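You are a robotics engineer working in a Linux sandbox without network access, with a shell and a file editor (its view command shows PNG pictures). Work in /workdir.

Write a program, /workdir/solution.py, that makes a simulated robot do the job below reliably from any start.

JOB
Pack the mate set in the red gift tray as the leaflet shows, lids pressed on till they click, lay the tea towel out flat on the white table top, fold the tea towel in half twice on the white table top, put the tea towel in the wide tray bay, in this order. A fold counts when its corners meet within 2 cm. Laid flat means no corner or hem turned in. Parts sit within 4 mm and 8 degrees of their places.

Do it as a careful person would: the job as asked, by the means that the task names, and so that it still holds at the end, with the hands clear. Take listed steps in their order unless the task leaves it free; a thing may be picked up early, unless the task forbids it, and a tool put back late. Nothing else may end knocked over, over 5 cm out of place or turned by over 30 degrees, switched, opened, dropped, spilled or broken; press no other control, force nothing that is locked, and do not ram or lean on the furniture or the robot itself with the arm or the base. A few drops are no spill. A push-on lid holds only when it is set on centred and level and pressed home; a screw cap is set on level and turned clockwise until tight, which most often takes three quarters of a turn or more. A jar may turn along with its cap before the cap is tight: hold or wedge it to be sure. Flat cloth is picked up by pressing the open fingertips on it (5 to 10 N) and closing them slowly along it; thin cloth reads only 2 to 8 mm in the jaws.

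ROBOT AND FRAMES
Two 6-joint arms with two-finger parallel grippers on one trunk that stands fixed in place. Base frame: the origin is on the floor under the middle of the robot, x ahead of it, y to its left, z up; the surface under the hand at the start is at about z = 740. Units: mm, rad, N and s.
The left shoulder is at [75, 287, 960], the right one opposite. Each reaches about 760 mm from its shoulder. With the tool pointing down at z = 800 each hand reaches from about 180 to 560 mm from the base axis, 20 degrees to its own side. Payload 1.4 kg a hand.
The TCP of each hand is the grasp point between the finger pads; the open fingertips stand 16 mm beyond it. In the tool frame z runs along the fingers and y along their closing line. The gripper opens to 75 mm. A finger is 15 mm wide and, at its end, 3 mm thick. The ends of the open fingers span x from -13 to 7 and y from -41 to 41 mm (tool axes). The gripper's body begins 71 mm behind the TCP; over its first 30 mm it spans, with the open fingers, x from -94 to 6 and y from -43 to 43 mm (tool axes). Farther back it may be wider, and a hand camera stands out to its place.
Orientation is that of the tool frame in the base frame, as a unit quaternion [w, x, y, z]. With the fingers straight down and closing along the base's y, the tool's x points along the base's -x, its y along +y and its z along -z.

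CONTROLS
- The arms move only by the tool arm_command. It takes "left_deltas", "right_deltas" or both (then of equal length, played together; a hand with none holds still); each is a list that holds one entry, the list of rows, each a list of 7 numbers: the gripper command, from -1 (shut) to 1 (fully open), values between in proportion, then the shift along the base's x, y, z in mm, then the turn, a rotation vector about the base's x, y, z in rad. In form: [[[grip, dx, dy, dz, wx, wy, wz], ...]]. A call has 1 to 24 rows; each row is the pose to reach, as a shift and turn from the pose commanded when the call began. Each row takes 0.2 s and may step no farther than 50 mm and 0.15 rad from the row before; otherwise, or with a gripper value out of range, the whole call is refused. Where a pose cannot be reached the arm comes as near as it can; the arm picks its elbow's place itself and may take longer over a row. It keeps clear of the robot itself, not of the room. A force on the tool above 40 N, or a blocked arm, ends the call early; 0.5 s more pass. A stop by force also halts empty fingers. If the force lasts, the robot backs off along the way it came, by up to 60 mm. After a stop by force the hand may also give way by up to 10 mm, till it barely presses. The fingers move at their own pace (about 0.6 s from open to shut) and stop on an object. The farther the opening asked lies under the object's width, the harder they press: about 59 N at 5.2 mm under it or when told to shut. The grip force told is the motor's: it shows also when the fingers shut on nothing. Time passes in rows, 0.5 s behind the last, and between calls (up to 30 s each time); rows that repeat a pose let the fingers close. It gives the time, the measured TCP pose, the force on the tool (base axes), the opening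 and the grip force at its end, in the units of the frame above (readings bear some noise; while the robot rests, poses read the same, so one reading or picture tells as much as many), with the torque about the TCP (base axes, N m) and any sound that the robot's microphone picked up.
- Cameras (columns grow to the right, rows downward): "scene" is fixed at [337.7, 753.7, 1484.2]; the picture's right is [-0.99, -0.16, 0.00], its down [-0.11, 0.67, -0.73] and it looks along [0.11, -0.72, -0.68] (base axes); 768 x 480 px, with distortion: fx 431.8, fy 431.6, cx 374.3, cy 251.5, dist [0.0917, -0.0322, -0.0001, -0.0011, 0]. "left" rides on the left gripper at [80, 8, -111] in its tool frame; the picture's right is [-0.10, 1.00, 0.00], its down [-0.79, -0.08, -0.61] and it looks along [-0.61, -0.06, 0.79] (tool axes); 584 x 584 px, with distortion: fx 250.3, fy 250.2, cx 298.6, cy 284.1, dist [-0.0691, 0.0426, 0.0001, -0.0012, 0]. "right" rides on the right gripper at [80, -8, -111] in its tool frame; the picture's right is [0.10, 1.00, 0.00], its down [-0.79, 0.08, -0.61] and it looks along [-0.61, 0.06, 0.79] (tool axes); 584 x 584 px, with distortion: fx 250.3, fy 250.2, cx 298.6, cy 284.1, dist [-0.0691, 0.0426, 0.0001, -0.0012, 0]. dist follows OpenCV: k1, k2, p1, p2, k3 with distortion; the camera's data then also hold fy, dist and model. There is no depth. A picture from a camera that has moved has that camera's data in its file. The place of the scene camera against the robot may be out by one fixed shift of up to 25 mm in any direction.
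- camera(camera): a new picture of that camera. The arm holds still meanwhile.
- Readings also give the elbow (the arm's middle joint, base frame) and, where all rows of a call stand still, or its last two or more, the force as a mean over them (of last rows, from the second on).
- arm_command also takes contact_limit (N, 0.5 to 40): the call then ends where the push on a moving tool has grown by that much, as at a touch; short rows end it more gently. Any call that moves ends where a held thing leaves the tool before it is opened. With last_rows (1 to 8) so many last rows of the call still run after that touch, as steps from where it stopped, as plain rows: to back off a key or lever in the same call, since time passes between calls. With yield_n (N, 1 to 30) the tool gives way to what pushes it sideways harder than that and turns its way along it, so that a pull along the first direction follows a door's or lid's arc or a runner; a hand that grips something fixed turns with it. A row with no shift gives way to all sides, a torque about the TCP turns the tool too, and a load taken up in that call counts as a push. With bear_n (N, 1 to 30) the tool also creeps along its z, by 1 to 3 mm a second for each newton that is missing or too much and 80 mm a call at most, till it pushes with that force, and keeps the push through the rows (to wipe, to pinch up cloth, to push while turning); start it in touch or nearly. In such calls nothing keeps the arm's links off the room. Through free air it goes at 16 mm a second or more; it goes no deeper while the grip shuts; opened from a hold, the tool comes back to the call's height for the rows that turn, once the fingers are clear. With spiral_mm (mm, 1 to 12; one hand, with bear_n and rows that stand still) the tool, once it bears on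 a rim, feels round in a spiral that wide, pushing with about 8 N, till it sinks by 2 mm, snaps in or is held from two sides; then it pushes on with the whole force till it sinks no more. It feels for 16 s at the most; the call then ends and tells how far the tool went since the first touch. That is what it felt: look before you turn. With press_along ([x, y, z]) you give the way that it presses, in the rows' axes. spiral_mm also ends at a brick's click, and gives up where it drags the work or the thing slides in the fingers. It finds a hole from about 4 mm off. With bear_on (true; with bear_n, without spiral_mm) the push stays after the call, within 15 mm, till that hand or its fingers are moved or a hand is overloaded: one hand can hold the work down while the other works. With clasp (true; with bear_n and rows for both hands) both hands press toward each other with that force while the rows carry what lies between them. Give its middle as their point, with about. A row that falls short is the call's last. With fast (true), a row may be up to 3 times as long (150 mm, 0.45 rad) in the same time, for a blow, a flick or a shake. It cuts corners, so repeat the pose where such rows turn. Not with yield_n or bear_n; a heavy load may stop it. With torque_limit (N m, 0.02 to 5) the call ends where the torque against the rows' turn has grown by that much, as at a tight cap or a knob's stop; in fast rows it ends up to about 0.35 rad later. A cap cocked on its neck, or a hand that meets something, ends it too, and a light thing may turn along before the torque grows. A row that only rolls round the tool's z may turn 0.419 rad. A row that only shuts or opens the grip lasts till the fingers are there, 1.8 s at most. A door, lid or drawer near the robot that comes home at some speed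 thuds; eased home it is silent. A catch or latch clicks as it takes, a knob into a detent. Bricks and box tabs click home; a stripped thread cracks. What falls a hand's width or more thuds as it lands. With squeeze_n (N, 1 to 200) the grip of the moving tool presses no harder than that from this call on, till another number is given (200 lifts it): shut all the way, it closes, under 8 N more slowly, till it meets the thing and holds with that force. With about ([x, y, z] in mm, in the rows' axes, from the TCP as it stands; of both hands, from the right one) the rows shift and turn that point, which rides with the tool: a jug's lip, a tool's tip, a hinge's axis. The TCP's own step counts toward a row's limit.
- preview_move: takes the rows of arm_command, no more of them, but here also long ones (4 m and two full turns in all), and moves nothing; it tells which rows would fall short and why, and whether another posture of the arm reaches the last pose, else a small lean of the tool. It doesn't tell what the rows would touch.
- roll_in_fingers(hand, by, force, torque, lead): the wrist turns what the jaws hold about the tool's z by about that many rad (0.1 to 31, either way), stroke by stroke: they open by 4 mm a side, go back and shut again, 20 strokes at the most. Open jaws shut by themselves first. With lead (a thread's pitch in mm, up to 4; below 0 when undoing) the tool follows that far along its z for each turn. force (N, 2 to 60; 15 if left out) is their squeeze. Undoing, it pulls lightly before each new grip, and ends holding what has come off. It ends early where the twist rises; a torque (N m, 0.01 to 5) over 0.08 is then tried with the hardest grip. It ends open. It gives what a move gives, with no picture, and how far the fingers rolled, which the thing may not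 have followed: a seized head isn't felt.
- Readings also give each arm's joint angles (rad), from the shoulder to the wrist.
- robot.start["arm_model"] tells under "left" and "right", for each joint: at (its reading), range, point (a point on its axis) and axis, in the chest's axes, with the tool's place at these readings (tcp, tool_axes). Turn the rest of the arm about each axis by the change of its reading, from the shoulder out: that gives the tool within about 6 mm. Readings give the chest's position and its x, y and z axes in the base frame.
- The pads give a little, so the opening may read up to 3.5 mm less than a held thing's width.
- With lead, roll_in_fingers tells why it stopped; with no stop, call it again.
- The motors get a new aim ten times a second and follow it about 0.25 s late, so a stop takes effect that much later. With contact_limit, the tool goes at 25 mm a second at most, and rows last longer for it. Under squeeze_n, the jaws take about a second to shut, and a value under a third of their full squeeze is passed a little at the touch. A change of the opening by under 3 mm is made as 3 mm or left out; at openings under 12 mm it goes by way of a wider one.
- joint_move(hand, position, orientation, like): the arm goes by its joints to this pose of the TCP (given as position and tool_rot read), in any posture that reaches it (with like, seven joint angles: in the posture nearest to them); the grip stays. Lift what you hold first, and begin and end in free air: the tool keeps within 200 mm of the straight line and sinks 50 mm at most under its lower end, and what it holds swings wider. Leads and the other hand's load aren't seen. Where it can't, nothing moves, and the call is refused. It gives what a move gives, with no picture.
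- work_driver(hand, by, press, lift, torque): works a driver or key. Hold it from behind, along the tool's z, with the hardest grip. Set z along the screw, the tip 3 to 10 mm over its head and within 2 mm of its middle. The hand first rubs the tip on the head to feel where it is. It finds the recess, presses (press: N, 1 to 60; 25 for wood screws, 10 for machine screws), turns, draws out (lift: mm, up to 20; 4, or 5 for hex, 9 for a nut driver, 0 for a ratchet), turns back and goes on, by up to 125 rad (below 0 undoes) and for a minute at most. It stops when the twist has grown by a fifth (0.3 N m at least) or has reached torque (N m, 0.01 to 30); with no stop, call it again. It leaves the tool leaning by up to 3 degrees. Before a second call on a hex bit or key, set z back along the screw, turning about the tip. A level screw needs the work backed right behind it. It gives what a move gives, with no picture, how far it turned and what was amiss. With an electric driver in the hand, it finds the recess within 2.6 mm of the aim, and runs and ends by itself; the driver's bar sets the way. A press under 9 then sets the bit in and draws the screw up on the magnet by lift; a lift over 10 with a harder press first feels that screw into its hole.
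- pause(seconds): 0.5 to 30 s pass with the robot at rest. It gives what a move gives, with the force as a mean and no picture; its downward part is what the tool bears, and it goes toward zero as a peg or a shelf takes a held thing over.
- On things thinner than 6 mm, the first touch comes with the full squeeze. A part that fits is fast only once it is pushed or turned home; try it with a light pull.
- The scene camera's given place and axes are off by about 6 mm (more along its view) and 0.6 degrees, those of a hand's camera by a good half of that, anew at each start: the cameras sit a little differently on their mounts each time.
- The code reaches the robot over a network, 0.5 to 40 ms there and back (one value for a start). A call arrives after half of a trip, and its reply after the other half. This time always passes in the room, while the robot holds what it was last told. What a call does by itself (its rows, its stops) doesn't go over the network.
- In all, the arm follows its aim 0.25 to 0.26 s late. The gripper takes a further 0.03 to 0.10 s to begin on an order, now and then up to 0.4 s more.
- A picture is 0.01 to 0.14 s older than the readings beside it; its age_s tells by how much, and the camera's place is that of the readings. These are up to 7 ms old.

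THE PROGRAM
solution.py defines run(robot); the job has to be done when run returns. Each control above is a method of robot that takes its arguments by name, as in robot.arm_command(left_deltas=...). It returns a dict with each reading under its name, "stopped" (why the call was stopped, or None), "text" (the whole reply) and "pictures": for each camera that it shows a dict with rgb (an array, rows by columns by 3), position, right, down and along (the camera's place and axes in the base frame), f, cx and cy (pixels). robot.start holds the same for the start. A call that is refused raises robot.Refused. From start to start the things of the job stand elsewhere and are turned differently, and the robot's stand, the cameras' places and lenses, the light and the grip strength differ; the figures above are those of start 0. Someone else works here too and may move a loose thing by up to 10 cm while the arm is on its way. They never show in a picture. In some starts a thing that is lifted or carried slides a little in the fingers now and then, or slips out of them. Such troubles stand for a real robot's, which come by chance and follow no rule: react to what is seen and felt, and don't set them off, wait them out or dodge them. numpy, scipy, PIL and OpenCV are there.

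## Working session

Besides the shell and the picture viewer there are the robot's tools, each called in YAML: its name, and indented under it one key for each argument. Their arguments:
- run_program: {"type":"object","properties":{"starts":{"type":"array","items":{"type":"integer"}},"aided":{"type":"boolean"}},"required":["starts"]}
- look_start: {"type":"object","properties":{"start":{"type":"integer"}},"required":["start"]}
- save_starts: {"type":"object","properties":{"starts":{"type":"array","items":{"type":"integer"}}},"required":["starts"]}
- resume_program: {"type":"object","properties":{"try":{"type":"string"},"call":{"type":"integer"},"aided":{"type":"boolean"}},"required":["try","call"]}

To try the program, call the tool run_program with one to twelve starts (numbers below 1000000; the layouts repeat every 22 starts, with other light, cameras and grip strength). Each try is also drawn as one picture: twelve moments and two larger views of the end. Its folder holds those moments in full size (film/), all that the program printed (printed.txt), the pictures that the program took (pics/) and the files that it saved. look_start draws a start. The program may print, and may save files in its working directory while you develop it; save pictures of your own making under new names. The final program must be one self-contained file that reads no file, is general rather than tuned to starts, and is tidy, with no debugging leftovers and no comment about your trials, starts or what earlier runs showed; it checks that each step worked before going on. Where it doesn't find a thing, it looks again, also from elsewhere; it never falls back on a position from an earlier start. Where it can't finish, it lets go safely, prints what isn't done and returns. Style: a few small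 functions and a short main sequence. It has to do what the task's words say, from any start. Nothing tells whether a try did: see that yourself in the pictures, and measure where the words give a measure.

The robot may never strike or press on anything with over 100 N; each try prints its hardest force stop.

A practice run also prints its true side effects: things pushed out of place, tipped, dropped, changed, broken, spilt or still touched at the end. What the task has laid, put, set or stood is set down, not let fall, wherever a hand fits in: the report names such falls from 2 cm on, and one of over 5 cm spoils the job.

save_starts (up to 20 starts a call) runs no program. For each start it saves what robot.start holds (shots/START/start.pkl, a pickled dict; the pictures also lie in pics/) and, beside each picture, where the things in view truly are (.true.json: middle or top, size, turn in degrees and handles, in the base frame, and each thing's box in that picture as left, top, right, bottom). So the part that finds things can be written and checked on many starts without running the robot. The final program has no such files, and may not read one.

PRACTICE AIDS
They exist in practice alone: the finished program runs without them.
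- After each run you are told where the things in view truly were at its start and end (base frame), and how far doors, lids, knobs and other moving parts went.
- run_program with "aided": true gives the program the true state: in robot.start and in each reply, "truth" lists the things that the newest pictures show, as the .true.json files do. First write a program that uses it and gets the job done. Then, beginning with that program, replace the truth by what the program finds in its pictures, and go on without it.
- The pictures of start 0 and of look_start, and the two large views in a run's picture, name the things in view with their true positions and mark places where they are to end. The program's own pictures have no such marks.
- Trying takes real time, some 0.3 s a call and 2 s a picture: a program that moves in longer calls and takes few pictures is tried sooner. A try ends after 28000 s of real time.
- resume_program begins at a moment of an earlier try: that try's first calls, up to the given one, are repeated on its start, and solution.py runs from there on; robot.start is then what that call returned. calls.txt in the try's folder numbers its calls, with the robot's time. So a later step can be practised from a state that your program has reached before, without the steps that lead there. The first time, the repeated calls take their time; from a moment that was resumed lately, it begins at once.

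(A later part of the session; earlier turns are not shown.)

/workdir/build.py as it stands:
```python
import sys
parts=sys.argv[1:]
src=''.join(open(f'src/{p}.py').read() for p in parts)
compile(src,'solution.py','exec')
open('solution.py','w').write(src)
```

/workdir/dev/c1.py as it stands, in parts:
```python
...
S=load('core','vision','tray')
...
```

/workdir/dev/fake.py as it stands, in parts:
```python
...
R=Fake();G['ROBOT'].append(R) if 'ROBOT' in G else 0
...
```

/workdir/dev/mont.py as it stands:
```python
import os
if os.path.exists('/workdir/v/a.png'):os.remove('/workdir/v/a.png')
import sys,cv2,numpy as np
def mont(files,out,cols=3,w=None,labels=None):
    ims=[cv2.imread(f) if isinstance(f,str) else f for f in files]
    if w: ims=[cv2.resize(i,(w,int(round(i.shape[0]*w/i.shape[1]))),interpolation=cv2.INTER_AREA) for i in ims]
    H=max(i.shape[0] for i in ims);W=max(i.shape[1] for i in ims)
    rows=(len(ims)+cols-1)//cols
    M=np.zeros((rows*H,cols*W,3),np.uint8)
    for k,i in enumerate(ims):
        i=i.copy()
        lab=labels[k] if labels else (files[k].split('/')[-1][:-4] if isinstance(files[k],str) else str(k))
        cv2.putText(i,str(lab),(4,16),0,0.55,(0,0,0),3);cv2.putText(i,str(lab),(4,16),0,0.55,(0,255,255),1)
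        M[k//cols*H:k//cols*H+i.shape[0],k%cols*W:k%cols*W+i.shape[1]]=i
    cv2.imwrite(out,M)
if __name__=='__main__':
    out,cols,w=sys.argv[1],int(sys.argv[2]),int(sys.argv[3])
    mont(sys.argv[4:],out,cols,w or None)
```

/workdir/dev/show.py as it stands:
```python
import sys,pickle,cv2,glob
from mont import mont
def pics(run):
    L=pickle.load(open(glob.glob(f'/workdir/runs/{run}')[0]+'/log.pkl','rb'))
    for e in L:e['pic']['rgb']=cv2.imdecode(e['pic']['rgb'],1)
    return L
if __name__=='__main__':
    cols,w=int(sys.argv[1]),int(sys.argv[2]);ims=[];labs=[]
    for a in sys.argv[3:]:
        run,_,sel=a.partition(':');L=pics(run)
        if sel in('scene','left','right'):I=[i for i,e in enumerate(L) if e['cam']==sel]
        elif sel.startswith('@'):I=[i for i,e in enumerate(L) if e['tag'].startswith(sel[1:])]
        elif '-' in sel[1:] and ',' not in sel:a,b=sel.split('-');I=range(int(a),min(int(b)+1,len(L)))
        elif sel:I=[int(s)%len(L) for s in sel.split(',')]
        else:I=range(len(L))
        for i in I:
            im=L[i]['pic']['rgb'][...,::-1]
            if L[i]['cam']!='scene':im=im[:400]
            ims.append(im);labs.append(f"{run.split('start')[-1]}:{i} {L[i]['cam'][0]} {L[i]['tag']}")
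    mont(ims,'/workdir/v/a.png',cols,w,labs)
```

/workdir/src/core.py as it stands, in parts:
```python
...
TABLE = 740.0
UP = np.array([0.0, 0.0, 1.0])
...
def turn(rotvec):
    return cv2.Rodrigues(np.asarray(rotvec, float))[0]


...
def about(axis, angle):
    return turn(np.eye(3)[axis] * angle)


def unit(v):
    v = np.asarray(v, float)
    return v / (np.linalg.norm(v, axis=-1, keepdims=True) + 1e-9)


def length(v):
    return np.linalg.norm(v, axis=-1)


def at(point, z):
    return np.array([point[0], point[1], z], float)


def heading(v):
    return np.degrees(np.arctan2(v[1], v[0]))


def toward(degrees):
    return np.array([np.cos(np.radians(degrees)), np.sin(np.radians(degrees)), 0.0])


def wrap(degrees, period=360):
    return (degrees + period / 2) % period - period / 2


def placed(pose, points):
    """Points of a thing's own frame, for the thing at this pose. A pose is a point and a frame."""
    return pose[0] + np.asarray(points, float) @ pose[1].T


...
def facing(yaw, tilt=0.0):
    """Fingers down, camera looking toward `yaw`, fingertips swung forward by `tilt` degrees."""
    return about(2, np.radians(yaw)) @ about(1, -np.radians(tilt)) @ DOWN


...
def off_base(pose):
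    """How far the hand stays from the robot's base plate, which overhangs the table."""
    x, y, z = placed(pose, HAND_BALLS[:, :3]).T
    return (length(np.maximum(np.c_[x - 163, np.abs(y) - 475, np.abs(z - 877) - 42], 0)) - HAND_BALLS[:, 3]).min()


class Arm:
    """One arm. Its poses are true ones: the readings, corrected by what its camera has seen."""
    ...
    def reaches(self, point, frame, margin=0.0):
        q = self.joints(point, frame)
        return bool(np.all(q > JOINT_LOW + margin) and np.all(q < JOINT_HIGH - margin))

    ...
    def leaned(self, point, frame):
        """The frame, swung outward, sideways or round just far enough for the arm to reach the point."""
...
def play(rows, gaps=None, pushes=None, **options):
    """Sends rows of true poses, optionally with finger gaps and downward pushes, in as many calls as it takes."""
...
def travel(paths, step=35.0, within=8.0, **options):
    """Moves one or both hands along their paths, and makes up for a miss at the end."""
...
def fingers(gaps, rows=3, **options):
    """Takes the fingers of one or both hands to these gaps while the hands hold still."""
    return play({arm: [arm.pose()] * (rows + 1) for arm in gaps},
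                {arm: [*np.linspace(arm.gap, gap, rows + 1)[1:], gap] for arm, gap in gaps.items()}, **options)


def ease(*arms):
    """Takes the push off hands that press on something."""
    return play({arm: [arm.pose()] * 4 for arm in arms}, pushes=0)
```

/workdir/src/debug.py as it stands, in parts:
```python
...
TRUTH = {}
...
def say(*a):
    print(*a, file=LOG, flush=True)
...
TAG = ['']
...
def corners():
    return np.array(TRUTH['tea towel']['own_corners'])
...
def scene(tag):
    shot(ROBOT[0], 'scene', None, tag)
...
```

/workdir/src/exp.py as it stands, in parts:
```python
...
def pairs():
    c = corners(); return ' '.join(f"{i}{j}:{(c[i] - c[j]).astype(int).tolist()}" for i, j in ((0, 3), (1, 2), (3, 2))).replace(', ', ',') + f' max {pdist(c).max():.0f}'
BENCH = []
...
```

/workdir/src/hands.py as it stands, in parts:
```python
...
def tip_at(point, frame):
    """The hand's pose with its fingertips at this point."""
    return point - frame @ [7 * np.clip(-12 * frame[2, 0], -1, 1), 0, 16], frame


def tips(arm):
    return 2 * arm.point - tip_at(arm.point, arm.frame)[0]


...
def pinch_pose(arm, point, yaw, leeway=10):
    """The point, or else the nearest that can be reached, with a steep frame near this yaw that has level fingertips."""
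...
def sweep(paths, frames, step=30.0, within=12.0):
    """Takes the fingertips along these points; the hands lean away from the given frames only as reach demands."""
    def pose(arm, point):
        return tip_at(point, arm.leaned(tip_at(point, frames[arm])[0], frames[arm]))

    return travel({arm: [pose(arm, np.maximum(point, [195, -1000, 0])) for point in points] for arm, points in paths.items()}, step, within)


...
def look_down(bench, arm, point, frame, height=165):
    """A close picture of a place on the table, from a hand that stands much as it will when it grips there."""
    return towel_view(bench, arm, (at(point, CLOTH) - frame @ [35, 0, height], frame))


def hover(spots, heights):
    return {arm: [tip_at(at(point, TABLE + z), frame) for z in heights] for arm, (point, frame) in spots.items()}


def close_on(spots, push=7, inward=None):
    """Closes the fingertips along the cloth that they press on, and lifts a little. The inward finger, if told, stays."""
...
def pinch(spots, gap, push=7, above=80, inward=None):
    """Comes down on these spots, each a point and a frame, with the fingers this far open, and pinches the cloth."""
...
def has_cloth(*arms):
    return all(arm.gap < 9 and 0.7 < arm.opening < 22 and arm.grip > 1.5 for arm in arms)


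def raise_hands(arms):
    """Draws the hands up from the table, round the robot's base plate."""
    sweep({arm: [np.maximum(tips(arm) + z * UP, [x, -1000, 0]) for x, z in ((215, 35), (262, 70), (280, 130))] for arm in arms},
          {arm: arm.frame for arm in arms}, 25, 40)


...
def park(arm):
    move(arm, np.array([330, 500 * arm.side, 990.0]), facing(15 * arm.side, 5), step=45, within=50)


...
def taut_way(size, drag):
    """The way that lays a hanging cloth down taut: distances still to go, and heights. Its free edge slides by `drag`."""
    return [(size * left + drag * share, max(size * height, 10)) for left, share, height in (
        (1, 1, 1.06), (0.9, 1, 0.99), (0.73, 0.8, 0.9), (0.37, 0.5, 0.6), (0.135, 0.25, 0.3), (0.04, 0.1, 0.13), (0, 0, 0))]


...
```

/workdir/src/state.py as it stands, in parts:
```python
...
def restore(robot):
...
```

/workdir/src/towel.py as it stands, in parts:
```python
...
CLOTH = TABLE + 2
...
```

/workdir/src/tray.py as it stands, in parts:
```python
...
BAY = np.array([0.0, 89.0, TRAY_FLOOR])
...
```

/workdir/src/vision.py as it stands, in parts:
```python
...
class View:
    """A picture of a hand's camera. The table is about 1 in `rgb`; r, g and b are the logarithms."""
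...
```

View /workdir/v/a.png

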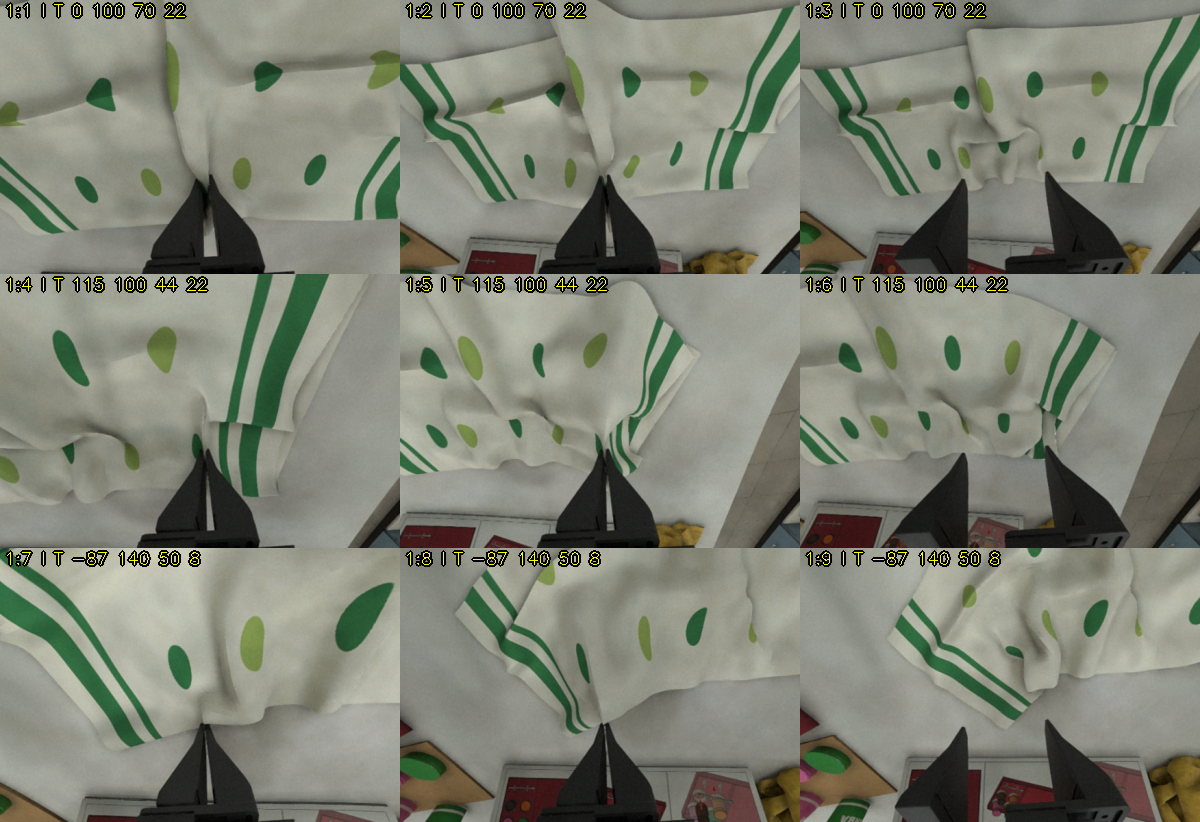

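```bash
cd /workdir; cat > src/x23.py <<'E'
def strip_frame(b):
    c = corners() + b.d; u = unit(at(c[0] - c[1], 0)); v = np.cross(u, UP)
    return at((c[0] + c[1]) / 2, CLOTH), u, v
def hard_pinch(arm, spot, gap, push):
    arm.gap = gap
    travel(hover({arm: spot}, [70, 25]), 40, 4)
    play(hover({arm: spot}, [16, 8, 4, 3, 3, 3, 3, 3]), pushes=[0, 0, 0, 2, push / 2, push, push, push])
    return close_on({arm: spot}, push)
def trail(arm, end, lead, frame, drag, tag):
    way = [end - lead * d + h * UP for d, h in taut_way(208, drag)]
    p = tips(arm); top = TABLE + 250
    sweep({arm: [at(p, TABLE + 100), at(p, top)]}, {arm: arm.frame}, 25, 20)
    View(arm); say('RESULT hang', arm.opening, pairs())
    sweep({arm: [at(way[0], top), way[0], way[0]]}, {arm: frame}, 25, 20)
    scene(tag + ' hang'); say('RESULT hang', pairs())
    sweep({arm: way[1:4]}, {arm: frame}, 18, 20); scene(tag + ' mid'); say('RESULT mid', pairs())
    sweep({arm: way[4:]}, {arm: frame}, 18, 8); View(arm); say('RESULT laid', pairs())
    p, f = tips(arm), arm.frame
    gaps = np.linspace(13, 50, 4)
    play({arm: [tip_at(p + lead * g / 2, f) for g in gaps] + [tip_at(p + lead * 32 + z * UP, f) for z in (10, 35, 60)]}, {arm: [*gaps, 50, 50, 50]})
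    look_down(BENCH[0], arm, end - lead * 90, facing(0), 220); say('RESULT', tag, pairs(), TRUTH['tea towel']['top_z'])
def main(robot):
    b = restore(robot); BENCH.append(b); L, R = b.left, b.right
    park(R); TAG[0] = 'T'; View(L)
    m, u, v = strip_frame(b)
    hard_pinch(L, pinch_pose(L, m + 92 * v, heading(v), 0), 70, 22); View(L)
    end = np.array([340, b.tray_edge + 110, TABLE + 3.])
    trail(L, end, toward(-90), facing(0), 35, 'fold2')
    park(L)
    spot = pinch_pose(R, end + [0, -8, 0], 0, 0)
    R.gap = 70; travel(hover({R: spot}, [110]), 40, 10); View(R)
    pinch({R: spot}, 70, 6); View(R); say('RESULT gripped', R.opening, pairs())
    bay = placed(b.tray, BAY)
    trail(R, bay + [90, 0, 5], toward(0), facing(90), 20, 'bay')
    say('RESULT', corners().mean(0) + b.d - bay)
E
grep -n "BAY" src/tray.py; python3 build.py core vision tray towel hands fold debug state exp x23
```

```text
15:BAY = np.array([0.0, 89.0, TRAY_FLOOR])
```

resume_program:
  try: "039_start1"
  call: 143
  aided: true

```text
start 1: the program ran to its end; ended at 289 s after 38 calls; force stops 0; side effects: none; picture: runs/041_start1/film.png
truly, at the start (base frame, mm): green yerba tin middle [655.0, -244.0, 787.0], turned -5.0 degrees; pink sugar tin middle [600.0, -325.0, 789.0], turned -90.0 degrees; orange coffee tin middle [634.0, -424.0, 789.0], turned -105.0 degrees; wooden mate cup middle [594.0, -520.0, 785.0], turned 111.0 degrees; steel drinking straw middle [517.0, -459.0, 770.0], turned -90.0 degrees; green tin lid middle [518.0, -165.0, 754.0], turned -90.0 degrees; pink tin lid middle [518.0, -245.0, 754.0], turned -90.0 degrees; orange tin lid middle [518.0, -325.0, 754.0], turned -90.0 degrees; tea towel middle [335.0, 210.0, 766.0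], its own corners [[324.0, 186.0, 741.0], [463.0, 234.0, 741.0], [404.0, 150.0, 759.0], [213.0, 160.0, 741.0]], 16% lying open; white table top top [520.0, -40.0, 740.0], turned -90.0 degrees; wide tray bay top [310.0, -251.0, 745.0], turned -90.0 degrees; red gift tray middle [310.0, -340.0, 757.0], turned -90.0 degrees; mate set board middle [560.0, -340.0, 758.0], turned -90.0 degrees
truly, at the end (base frame, mm): green yerba tin middle [655.0, -244.0, 787.0], turned -5.0 degrees; pink sugar tin middle [600.0, -325.0, 789.0], turned -90.0 degrees; orange coffee tin middle [634.0, -424.0, 789.0], turned -105.0 degrees; wooden mate cup middle [594.0, -520.0, 785.0], turned 111.0 degrees; steel drinking straw middle [517.0, -459.0, 770.0], turned -90.0 degrees; green tin lid middle [518.0, -165.0, 754.0], turned -90.0 degrees; pink tin lid middle [518.0, -245.0, 754.0], turned -90.0 degrees; orange tin lid middle [518.0, -325.0, 754.0], turned -90.0 degrees; tea towel middle [300.0, -232.0, 763.0], its own corners [[268.0, -130.0, 783.0], [249.0, -133.0, 779.0], [205.0, -233.0, 749.0], [183.0, -305.0, 751.0]], 23% lying open; white table top top [520.0, -40.0, 740.0], turned -90.0 degrees; wide tray bay top [310.0, -251.0, 745.0], turned -90.0 degrees; red gift tray middle [310.0, -340.0, 757.0], turned -90.0 degrees; mate set board middle [560.0, -340.0, 758.0], turned -90.0 degrees
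```

```bash
cd /workdir/dev; grep "RESULT\|held\|Error\|Trouble\|>>" ../runs/041_start1/log.txt | cut -c1-150 | head -60; python3 show.py 4 380 041_start1:1-15
```

```text
held [(10.1, 47.1)]
RESULT hang 10.1 03:[90,12,-9] 12:[10,-40,-7] 32:[-44,37,2] max 96
RESULT hang 03:[112,31,0] 12:[65,-14,0] 32:[-48,37,0] max 124
RESULT mid 03:[116,40,-4] 12:[66,11,0] 32:[-45,56,4] max 123
RESULT laid 03:[126,37,-5] 12:[58,5,0] 32:[-73,43,5] max 136
RESULT fold2 03:[126,38,-4] 12:[58,4,0] 32:[-73,43,4] max 137 778.0
held [(2.2, 53.3)]
RESULT gripped 2.2 03:[130,46,-5] 12:[57,6,0] 32:[-80,35,5] max 140
RESULT hang 2.2 03:[113,-29,-24] 12:[72,-51,-17] 32:[-18,23,7] max 119
RESULT hang 03:[88,192,24] 12:[57,124,-2] 32:[-13,-40,0] max 213
RESULT mid 03:[97,159,38] 12:[65,122,44] 32:[-12,-38,3] max 190
RESULT laid 03:[84,174,32] 12:[43,102,29] 32:[-22,-69,1] max 196
RESULT bay 03:[85,175,32] 12:[44,100,30] 32:[-22,-72,2] max 197 794.0
RESULT [-83.8  50.8  20.5]
```

View /workdir/v/a.png

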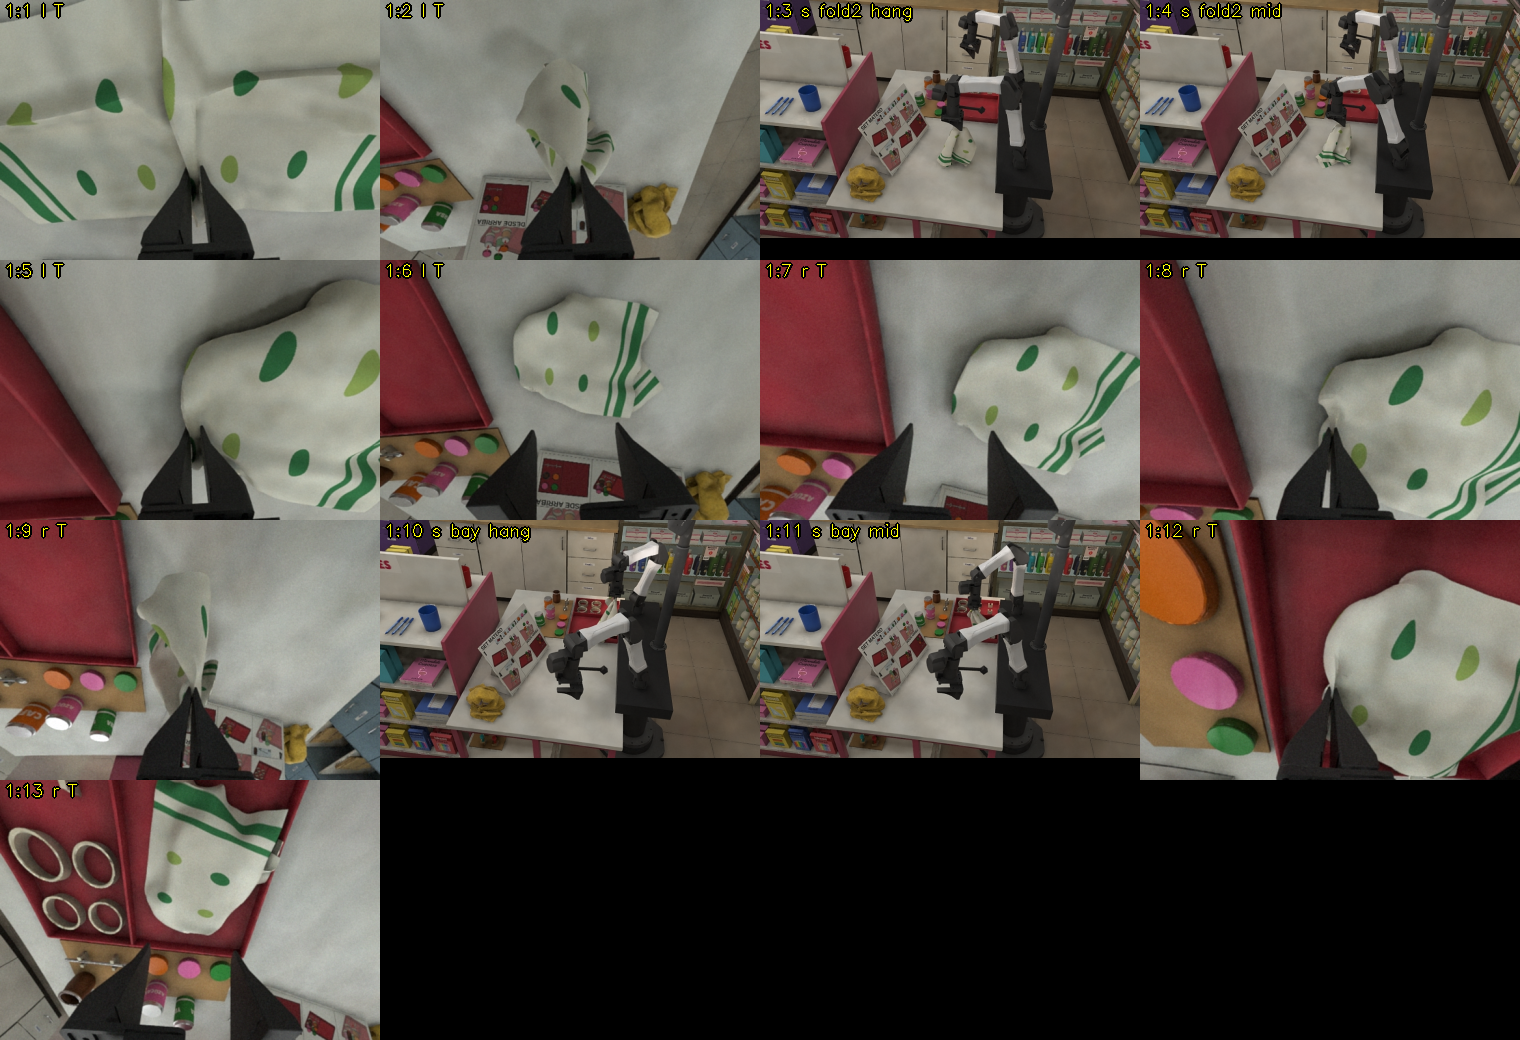

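```bash
cd /workdir/dev; sed -n '/^def scoop/,/^def lay_in_bay/p' ../src/fold_v5.py; grep "PIC 6[0-9]\|PIC 70\|RESULT fold\|RESULT laid\|LAYERS\|SCOOP" ../runs/038_start5/log.txt | cut -c1-160; python3 show.py 4 380 038_start5:63-70 038_start10:53-60
```

```text
def scoop(arm, edge, inward, lean=40):
    """Slides one finger under an edge and grips it. Tells whether that worked."""
    frame = turn(np.cross(inward, UP) * np.radians(lean)) @ facing(heading(-inward * arm.side) - 90)
    across = inward * np.cos(np.radians(lean)) + UP * np.sin(np.radians(lean))

    def rows(way):
        return {arm: [tip_at(at(edge + x * inward, floor + z) + (gap / 2 + 3) * across, frame) for x, z, gap in way]}

    arm.gap, floor = 44, TABLE
    travel(rows([(-25, 80, 44), (-25, 15, 44)]), 35, 4)
    play(rows([(-25, z, 44) for z in (8, 3, 0, 0, 0)]), pushes=[0, 0, 2, 4, 4])
    floor = (tips(arm) - 25 * across)[2]
    play(rows([(x, 0.3, 44) for x in (-25, -20, -12, -4, 4, 12, 20, 26, 26, 26)]), pushes=1)
    TAG[0] = 'T scooped'; View(arm); say('floor', floor - TABLE)  #D
    gaps = np.r_[np.linspace(40, 4, 8), 0, 0, 0, 0]
    play(rows([(24, 1, gap) for gap in gaps]), {arm: np.where(gaps > 12, gaps, 0)})
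    fingers({arm: 0})
    return has_cloth(arm)


def take_layers(arm, corner):
    """Grips all layers of a short edge. Returns how far from the edge the fingertips hold them."""
    inward, edge = corner[1][:, 0], placed(corner, [0, V['v'], 0])
    frame = pinch_pose(arm, edge, heading(-inward * arm.side) - 90)[1]
    before = corners()  #D
    if V['grip'] == 'flat':
        held = scoop(arm, edge, inward)
    elif V['grip'] == 'push':
        held = pinch({arm: (edge + 20 * inward, turn(np.cross(inward, UP) * np.radians(3)) @ frame)}, 62, 10, inward={arm: inward})
    else:
        held = pinch({arm: (edge + 29 * inward, frame)}, 44, 16, inward={arm: inward})
    TAG[0] = 'T layers'; View(arm); say('LAYERS', arm.opening, arm.grip, (corners() - before).tolist())  #D
    if not held:
        raise Trouble("the towel's end could not be gripped")
    return 23 if V['grip'] == 'flat' else 50


def second_fold(bench, tops):
    """Takes the left end of the strip and lays it on the right end. Returns the top corner."""
    arm, flat = bench.left, V['grip'] == 'flat'
    park(bench.right)
    inset = take_layers(arm, tops[1])
    start, along = tips(arm), unit(tops[1][0] - tops[0][0])
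    back = np.cross(along, UP)

    def arc(goal, back, angles):
        poses = []
        for angle in np.radians(angles):
            point = at(start + (goal - start) * (1 - np.cos(angle)) / 2, TABLE + 12 + 0.8 * (230 - inset) * np.sin(angle))
            frame = turn(back * flat * np.radians(-40 + 60 * angle / np.pi)) @ facing(heading(back))
            poses.append(tip_at(point, arm.leaned(tip_at(point, frame)[0], frame)))
        return {arm: poses}

    travel(arc(placed(tops[0], [inset, V['v'], 0]), back, (15, 30, 45, 60)), 15, 20)
    scene('fold2 up')  #D
    travel(arc(placed(tops[0], [inset, V['v'], 0]), back, (75, 90, 105, 120)), 15, 20)
    TAG[0] = 'T fold2 aim'; scene('fold2 top')  #D
    lower = seen_corner(View(arm), tops[0][0], True)
    goal, outward = placed(lower, [inset, V['v'], 0]), -lower[1][:, 0]
    travel(arc(goal, lower[1][:, 1], (135, 150, 165)), 15, 20)
    TAG[0] = 'T fold2 down'; View(arm)  #D
    travel(arc(goal, lower[1][:, 1], (180,)), 15, 4)
    TAG[0] = 'T fold2 laid'; View(arm); scene('fold2 laid'); say('RESULT laid', pairs())  #D
    if flat:
        fingers({arm: 30})
        travel({arm: [(arm.point + x * outward + z * UP, arm.frame) for x, z in ((25, 12), (35, 70))]}, 15, 20)
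    else:
        fingers({arm: 50})
        TAG[0] = 'T fold2 open'; View(arm)  #D
        play({arm: [tip_at(at(goal + x * outward, TABLE + z), arm.frame) for x, z in ((10, 14), (22, 14), (34, 14), (46, 13), (56, 11), (64, 8), (68, 5), (68, 5), (68, 20))]})
        release([arm])
    TAG[0] = 'T fold2 done'  #D
    look_down(bench, arm, placed(lower, [90, 80, 0]), facing(0), 190)  #D
    park(arm)
    top = seen_corner(look_down(bench, bench.right, placed(lower, [35, 50, 0]), facing(0), 150), lower[0], True)
    say('RESULT fold2', pairs(), TRUTH['tea towel']['top_z'], TRUTH['tea towel']['lies_open'])  #D
    return top


def lay_in_bay(bench, top):
RESULT laid 379.1428413239135 364.0 03:[-4,22,-1] 12:[-9,-34,-2] 32:[29,416,0] max 473
PIC 60 left T fold1 done [[335, 460, 741], [301, -18, 741], [303, -15, 743], [327, 455, 741]] 0.45 786.0
RESULT fold1 03:[8,5,0] 12:[-2,-3,-2] 32:[24,470,-2] max 479 786.0
PIC 61 left T scooped [[336, 460, 741], [301, -18, 741], [303, -15, 743], [327, 455, 741]] 0.45 786.0
PIC 62 left T layers [[344, 459, 741], [301, -18, 741], [303, -15, 743], [330, 454, 741]] 0.45 786.0
LAYERS 3.0 17.2 [[9.0, -1.0, 0.0], [0.0, 0.0, 0.0], [0.0, 0.0, 0.0], [3.0, -1.0, 0.0]]
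PIC 63 scene fold2 up [[393, 393, 861], [300, -15, 741], [303, -13, 743], [387, 392, 845]] 0.36 897.0
PIC 64 scene fold2 top [[388, 179, 892], [300, -16, 741], [303, -13, 743], [384, 178, 875]] 0.22 908.0
PIC 65 left T fold2 aim [[388, 179, 891], [300, -16, 741], [303, -13, 743], [384, 178, 874]] 0.22 908.0
PIC 66 left T fold2 down [[369, 79, 818], [300, -16, 741], [303, -13, 743], [349, 84, 795]] 0.23 818.0
PIC 67 left T fold2 laid [[348, 33, 812], [302, -16, 741], [303, -13, 743], [319, 47, 794]] 0.23 812.0
PIC 68 scene fold2 laid [[348, 33, 812], [302, -16, 741], [303, -13, 743], [319, 47, 794]] 0.23 812.0
RESULT laid 03:[29,-14,18] 12:[-1,-3,-2] 32:[16,60,51] max 98
PIC 69 left T fold2 done [[313, -22, 764], [299, -24, 741], [300, -21, 743], [291, -18, 762]] 0.24 787.0
PIC 70 right T fold2 done [[313, -22, 764], [299, -24, 741], [300, -21, 743], [291, -18, 762]] 0.24 787.0
RESULT fold2 03:[22,-4,2] 12:[-1,-3,-2] 32:[-9,3,19] max 27 787.0 0.24
LAYERS 8.0 17.5 [[2.0, 5.0, 5.0], [19.0, 4.0, 0.0], [11.0, 2.0, -2.0], [-2.0, 4.0, 2.0]]
```

View /workdir/v/a.png

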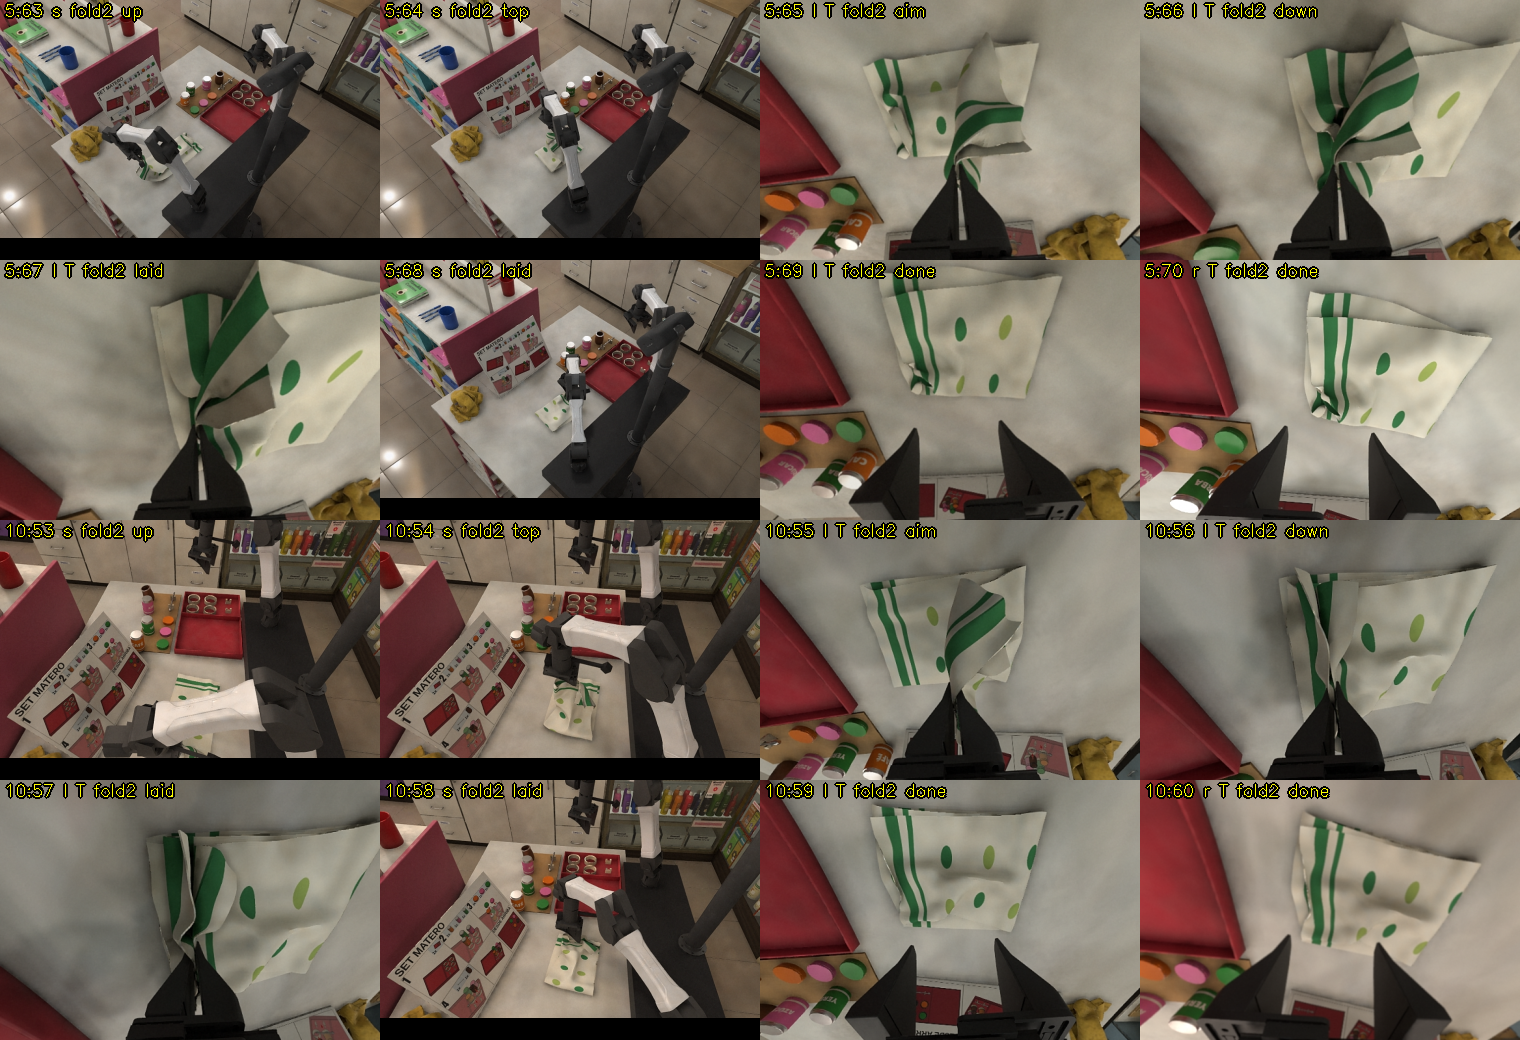

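```bash
cd /workdir; cat > src/prim.py <<'E'


def scoop(arm, edge, inward, lean=40, depth=26, gap=44):
    """Slides one finger against an edge and grips all its layers. Tells whether that worked."""
    yaw = wrap(heading(inward) - 90, 180)
    frame = turn(np.cross(inward, UP) * np.radians(lean)) @ facing(yaw)
    across = inward * np.cos(np.radians(lean)) + UP * np.sin(np.radians(lean))

    def rows(way):
        return {arm: [tip_at(at(edge + x * inward, floor + z) + (gap / 2 + 3) * across, frame) for x, z, gap in way]}

    arm.gap, floor = gap, TABLE
    travel(rows([(-22, 80, gap), (-22, 15, gap)]), 35, 4)
    play(rows([(-22, z, gap) for z in (8, 3, 0, 0, 0)]), pushes=[0, 0, 2, 4, 4])
    floor = (tips(arm) - (gap / 2 + 3) * across)[2]
    play(rows([(x, 0.3, gap) for x in (-22, *np.linspace(-18, depth, 7), depth, depth)]), pushes=1)
    TAG[0] = 'T scooped'; View(arm); say('floor', floor - TABLE)  #D
    gaps = np.r_[np.linspace(gap - 4, 4, 8), 0, 0, 0, 0]
    play(rows([(depth - 2, 1, gap) for gap in gaps]), {arm: np.where(gaps > 12, gaps, 0)})
    fingers({arm: 0})
    say('held', arm.opening); TAG[0] = 'T held'; View(arm)  #D
    return has_cloth(arm)


def flip(arm, goal, outward, leans):
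    start, back = tips(arm), np.cross(outward, UP)
    def arc(angles):
        poses = []
        for angle in np.radians(angles):
            point = at(start + (goal - start) * (1 - np.cos(angle)) / 2, TABLE + 12 + 0.8 * 207 * np.sin(angle))
            frame = turn(back * np.radians(leans[0] + (leans[1] - leans[0]) * angle / np.pi)) @ facing(wrap(heading(back), 180))
            poses.append(tip_at(point, arm.leaned(tip_at(point, frame)[0], frame)))
        return {arm: poses}
    travel(arc(range(15, 166, 15)), 18, 20)
    travel(arc((180,)), 15, 4)
    TAG[0] = 'T laid'; View(arm); say('RESULT laid', pairs())  #D
    fingers({arm: 30})
    travel({arm: [(arm.point + x * outward + z * UP, arm.frame) for x, z in ((25, 12), (35, 70))]}, 15, 20)


def slide(arm, start, end, yaws, push=3):
    """Presses the open fingertips on the cloth and moves it along the table."""
    arm.gap = 70
    spot = {arm: (start, facing(yaws[0]))}
    travel(hover(spot, [70, 25]), 40, 8)
    play(hover(spot, [16, 10, 6, 6, 6]), pushes=[0, 0, 1, push, push])
    z, count = tips(arm)[2], 3 + int(max(length(end - start) / 15, abs(yaws[1] - yaws[0]) / 6))
    shares = np.r_[np.linspace(0, 1, count), 1, 1]
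    play({arm: [tip_at(at(start + (end - start) * s, z), facing(yaws[0] + (yaws[1] - yaws[0]) * s)) for s in shares]}, pushes=push)
    ease(arm)
    raise_hands([arm])


def strip_frame(b):
    c = corners() + b.d; u = unit(at(c[0] - c[1], 0)); v = np.cross(u, UP)
    return at(c[0], CLOTH), at(c[1], CLOTH), u, v
def see(b, arm, p, tag, h=230):
    TAG[0] = 'T ' + tag; look_down(b, arm, p, facing(0), h); say('RESULT', tag, pairs(), TRUTH['tea towel']['top_z'], corners()[1])
E
cat > src/x24.py <<'E'
def main(robot):
    b = restore(robot); BENCH.append(b); L, R = b.left, b.right
    park(R); TAG[0] = 'T'; View(L)
    c0, c1, u, v = strip_frame(b)
    scoop(L, c0 + 75 * v, -u)
    flip(L, c1 + 75 * v + 20 * u, -u, (-40, 20))
    mid = c1 + 82 * v + 113 * u
    see(b, L, mid, 'fold2')
    goal = at([placed(b.tray, BAY)[0] + 10, b.tray_edge + 190], CLOTH); swing = -90 - heading(v)
    slide(L, mid, goal, (30, 30 + swing))
    see(b, L, goal, 'turned')
    park(L)
    c = at(corners()[1] + b.d, CLOTH)
    scoop(R, c + [112, -160, 0], toward(90), 30)
    p = tips(R); bay = placed(b.tray, BAY)
    def go(way):
        travel({R: [tip_at(np.array([x, y, TABLE + z]), about(0, np.radians(lean)) @ facing(0)) for x, y, z, lean in way]}, 14, 10)
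    go([(p[0], p[1] - 10, 50, 30), (bay[0], b.tray_edge + 10, 85, 30), (bay[0], b.tray_edge - 60, 80, 30)])
    TAG[0] = 'T rim'; View(R); scene('rim'); say('RESULT rim', pairs())
    go([(bay[0], bay[1] - 20, 70, 15), (bay[0], bay[1] - 75, 45, 0), (bay[0], bay[1] - 78, 16, 0)])
    TAG[0] = 'T in'; View(R); say('RESULT in', pairs())
    fingers({R: 30})
    travel({R: [(R.point + [0, -x, z], R.frame) for x, z in ((12, 20), (12, 80))]}, 15, 20)
    see(b, R, bay, 'bay'); say('RESULT', corners().mean(0) + b.d - bay)
E
python3 build.py core vision tray towel hands fold debug state exp prim x24; cat dev/dry5.py | head -40
```

```text
from fake import *
G['BENCH'].append(b)
for v in (25,80):
    G['V'].update(lays=2,cheat=True,v2=v,vt=v);G['TAG'][0]='T'
    R.towel=(at([208,-70],742),about(2,np.pi/2)@about(0,np.pi));R.size=(460,345)
    four=G['spread'](b);print([f[0] for f in four],R.t)
    old=G['stretch']
    def stretch(*a):
        r=old(*a);R.towel=(at([300,-78],742),about(2,np.pi/2)@about(0,np.pi));R.size=(460,172)
        y=r[b.right];return {b.right:y,b.left:y+375}
    G['stretch']=stretch
    t=G['first_fold'](b,four);print([f[0] for f in t],R.t);G['stretch']=old
    c=G['second_fold'](b,t);print(c[0],R.t)
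    G['knock_up'](b,c,[30,0,0],c[1][:,1]);G['knock_up'](b,c,[0,25,0],c[1][:,0]);print(R.t)
    G['lay_in_bay'](b,c);print(R.t,R.calls)
```

resume_program:
  try: "039_start1"
  call: 143
  aided: true

```text
start 1: the program ran to its end; ended at 297 s after 43 calls; force stops 0; side effects: none; picture: runs/042_start1/film.png
truly, at the start (base frame, mm): green yerba tin middle [655.0, -244.0, 787.0], turned -5.0 degrees; pink sugar tin middle [600.0, -325.0, 789.0], turned -90.0 degrees; orange coffee tin middle [634.0, -424.0, 789.0], turned -105.0 degrees; wooden mate cup middle [594.0, -520.0, 785.0], turned 111.0 degrees; steel drinking straw middle [517.0, -459.0, 770.0], turned -90.0 degrees; green tin lid middle [518.0, -165.0, 754.0], turned -90.0 degrees; pink tin lid middle [518.0, -245.0, 754.0], turned -90.0 degrees; orange tin lid middle [518.0, -325.0, 754.0], turned -90.0 degrees; tea towel middle [335.0, 210.0, 766.0], its own corners [[324.0, 186.0, 741.0], [463.0, 234.0, 741.0], [404.0, 150.0, 759.0], [213.0, 160.0, 741.0]], 16% lying open; white table top top [520.0, -40.0, 740.0], turned -90.0 degrees; wide tray bay top [310.0, -251.0, 745.0], turned -90.0 degrees; red gift tray middle [310.0, -340.0, 757.0], turned -90.0 degrees; mate set board middle [560.0, -340.0, 758.0], turned -90.0 degrees
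truly, at the end (base frame, mm): green yerba tin middle [655.0, -244.0, 787.0], turned -5.0 degrees; pink sugar tin middle [600.0, -325.0, 789.0], turned -90.0 degrees; orange coffee tin middle [634.0, -424.0, 789.0], turned -105.0 degrees; wooden mate cup middle [594.0, -520.0, 785.0], turned 111.0 degrees; steel drinking straw middle [517.0, -459.0, 770.0], turned -90.0 degrees; green tin lid middle [518.0, -165.0, 754.0], turned -90.0 degrees; pink tin lid middle [518.0, -245.0, 754.0], turned -90.0 degrees; orange tin lid middle [518.0, -325.0, 754.0], turned -90.0 degrees; tea towel middle [380.0, 159.0, 746.0], its own corners [[440.0, 375.0, 741.0], [206.0, 121.0, 741.0], [202.0, 132.0, 742.0], [432.0, 373.0, 746.0]], 41% lying open; white table top top [520.0, -40.0, 740.0], turned -90.0 degrees; wide tray bay top [310.0, -251.0, 745.0], turned -90.0 degrees; red gift tray middle [310.0, -340.0, 757.0], turned -90.0 degrees; mate set board middle [560.0, -340.0, 758.0], turned -90.0 degrees
```

```bash
cd /workdir/dev; grep "RESULT\|held\|Error\|Trouble\|>>" ../runs/042_start1/log.txt | cut -c1-150 | head -60; python3 show.py 4 380 042_start1:1-15
```

```text
    >> ['left hand out of reach, approached as far as the arm can: row 1 (row 1: joint 4 at its end (1 is at the should']
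    >> ['left hand out of reach, approached as far as the arm can: row 1 (row 1: joint 4 at its end (1 is at the should']
    >> ['left hand out of reach, approached as far as the arm can: row 1 (row 1: joint 4 at its end (1 is at the should']
held 0.0
PIC 2 left T held [[345, 503, 741], [298, 27, 741], [289, 25, 743], [339, 497, 746]] 0.48 765.0
RESULT laid 03:[6,6,-5] 12:[9,2,-2] 32:[50,472,3] max 481
RESULT fold2 03:[6,6,-5] 12:[9,2,-2] 32:[50,472,3] max 481 765.0 [298.  27. 741.]
RESULT turned 03:[8,3,-5] 12:[4,-11,-1] 32:[230,241,4] max 346 779.0 [206. 121. 741.]
held 0.0
PIC 7 right T held [[440, 375, 741], [206, 121, 741], [202, 132, 742], [432, 373, 746]] 0.41 779.0
RESULT rim 03:[8,2,-5] 12:[4,-11,-1] 32:[230,241,4] max 345
RESULT in 03:[8,2,-5] 12:[4,-11,-1] 32:[230,241,4] max 345
RESULT bay 03:[8,2,-5] 12:[4,-11,-1] 32:[230,241,4] max 345 779.0 [206. 121. 741.]
RESULT [ 10.  501.2  -2.5]
```

View /workdir/v/a.png

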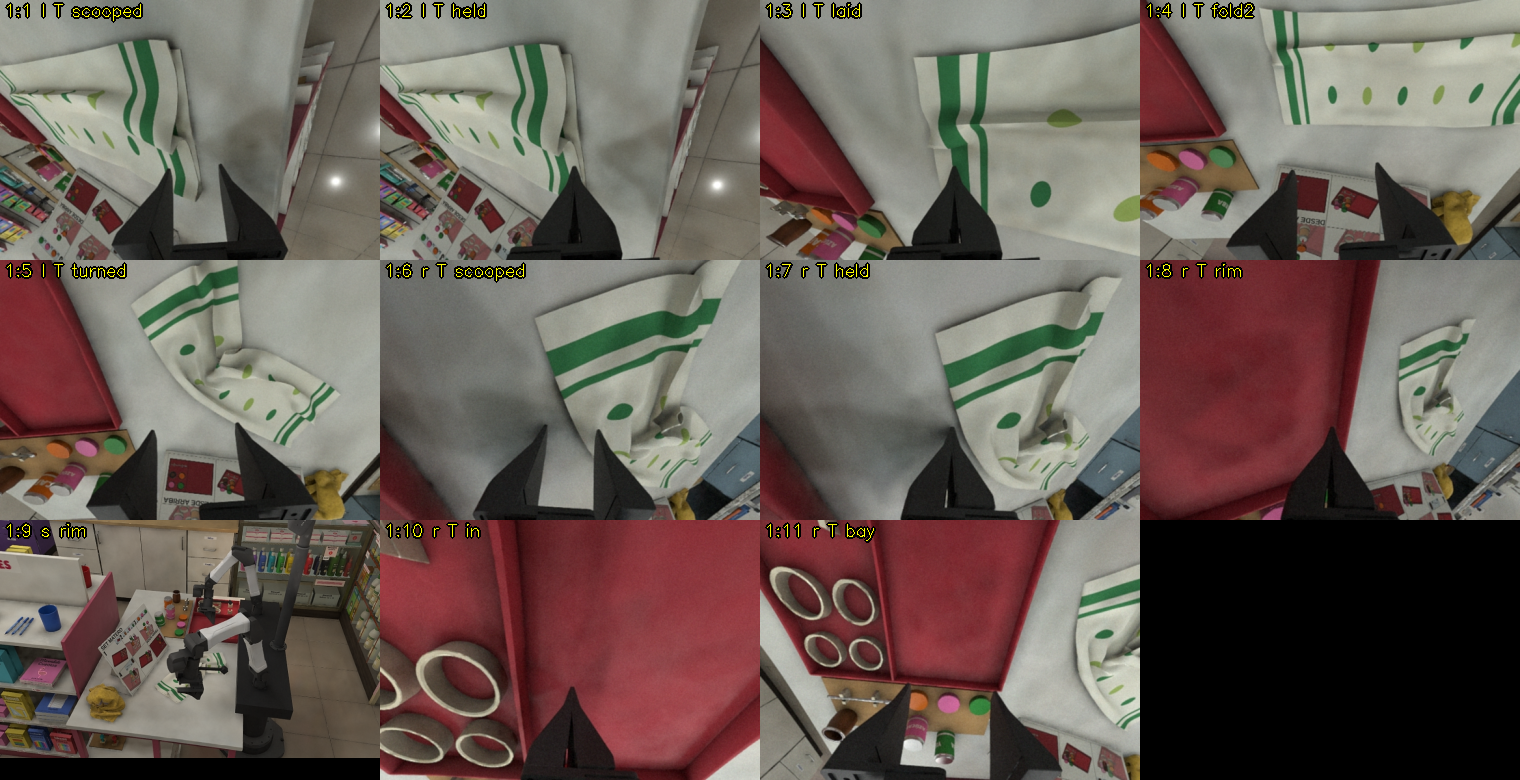

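```bash
cd /workdir/dev; cat > reach6.py <<'E'
from c1 import *
from types import SimpleNamespace as N
def arm(n):
    a=S.Arm.__new__(S.Arm);a.name=n;a.side=1 if n=='left' else -1;a.foot=np.array([60,300*a.side,960.]);a.errors=np.zeros(12);return a
def best(a,x,y,head,tilts,z=0):
    inward=S.toward(head);out=-1
    for lean in range(0,75,5):
        ok=False
        for t in tilts:
            f=S.turn(np.cross(inward,S.UP)*np.radians(lean))@S.facing(S.wrap(head-90,180),t)
            ps=[S.tip_at(np.array([x,y,740+z+h])+inward*d+25*(inward*np.cos(np.radians(lean))+S.UP*np.sin(np.radians(lean))),f) for d,h in((-22,0),(26,0),(-22,40))]
            if all(a.reaches(*p,0.03) and S.off_base(p)>0 for p in ps):ok=True
        if ok:out=lean
    return out
if __name__=='__main__':
  L=arm('left')
  for head in(-90,90):
    for tilts in([0],[0,10,20,30]):
        print('head',head,tilts);ys=range(400,641,40) if head<0 else range(-80,201,40);print('   ',*[f'{y:4}' for y in ys])
        for x in range(240,441,40):print(x,*[f'{best(L,x,y,head,tilts):4}' for y in ys])
E
python3 reach6.py
```

```text
head -90 [0]
     400  440  480  520  560  600  640Traceback (most recent call last):
  File "/workdir/dev/reach6.py", line 20, in <module>
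    for x in range(240,441,40):print(x,*[f'{best(L,x,y,head,tilts):4}' for y in ys])
                                            ~~~~^^^^^^^^^^^^^^^^^^
  File "/workdir/dev/reach6.py", line 11, in best
    ps=[S.tip_at(np.array([x,y,740+z+h])+inward*d+25*(inward*np.cos(np.radians(lean))+S.UP*np.sin(np.radians(lean))),f) for d,h in((-22,0),(26,0),(-22,40))]
        ^^^^^^^^
AttributeError: module 'S' has no attribute 'tip_at'
```

```bash
cd /workdir/dev; cat c1.py | head -30; grep -n "^from\|^import\|load\|S=" top.py | head
```

```text
from off import *
import re,os
S=load('core','vision','tray')
np.set_printoptions(precision=2)
def frame(run):
    t=open(glob.glob(f'/workdir/runs/{run}')[0]+'/log.txt').read();m=re.search(r'^cal \[([^\]]*)\]',t,re.M)
    if not m:return frame(max(r for r in map(os.path.basename,glob.glob('/workdir/runs/*_'+run.split('_')[1])) if r<run))
    return np.array(m.group(1).split(),float)
N={'green yerba tin':('tin','green'),'pink sugar tin':('tin','pink'),'orange coffee tin':('tin','orange'),'wooden mate cup':('cup','cup'),'green tin lid':('lid','green'),'pink tin lid':('lid','pink'),'orange tin lid':('lid','orange')}
def data(run):
    L=log(run);est=frame(run);t0=next(th(e,'red gift tray') for e in L if th(e,'red gift tray'))['centre']
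    for e in L:e['d']=est-S.at(t0,740)
    return L
if __name__=='__main__':
  C={};im=np.full((600,900,3),255,np.uint8)
  for s in(0,3,7,12):
    for e in data(f'008_start{s}')[8:]:
        if not e['tag'].startswith(('survey','hover','near','up','done')):continue
        v=replay(S,e)
        for t in e['truth']:
            if t['name'] in N and t['tilt']<12:
                c=t['centre']+e['d'];u=S.unit(S.at(v.eye[0]-c,0));k=N[t['name']]
                P=c+np.array([u*27+[0,0,z] for z in(-15,15,20)]) if k[0]!='lid' else S.circle(c+[0,0,8],12,count=6)
                if v.shows(P).all():
                    uv=v.project(P);C.setdefault(k,[]).append([np.median(S.sample(l,uv)) for l in(v.r-v.g,v.g-v.b,v.r)])
            if t['name']=='mate set board':
                P=np.array([t['centre']+e['d']+[-72,y,-12] for y in(-190,-30,60,130)])
                if v.shows(P).all():C.setdefault(('board',),[]).append([np.median(S.sample(l,v.project(P))) for l in(v.r-v.g,v.g-v.b,v.r)])
        sub=(v.free>0)&(np.random.rand(584,584)<.004)
        for a,b,c in zip((v.r-v.g)[sub],(v.g-v.b)[sub],v.raw[sub]):cv2.circle(im,(int(450+a*250),int(430-b*200)),1,tuple(int(x) for x in c[::-1]),-1)
2:from c1 import *
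3:import re
4:S=load('core','vision','tray','towel')
```

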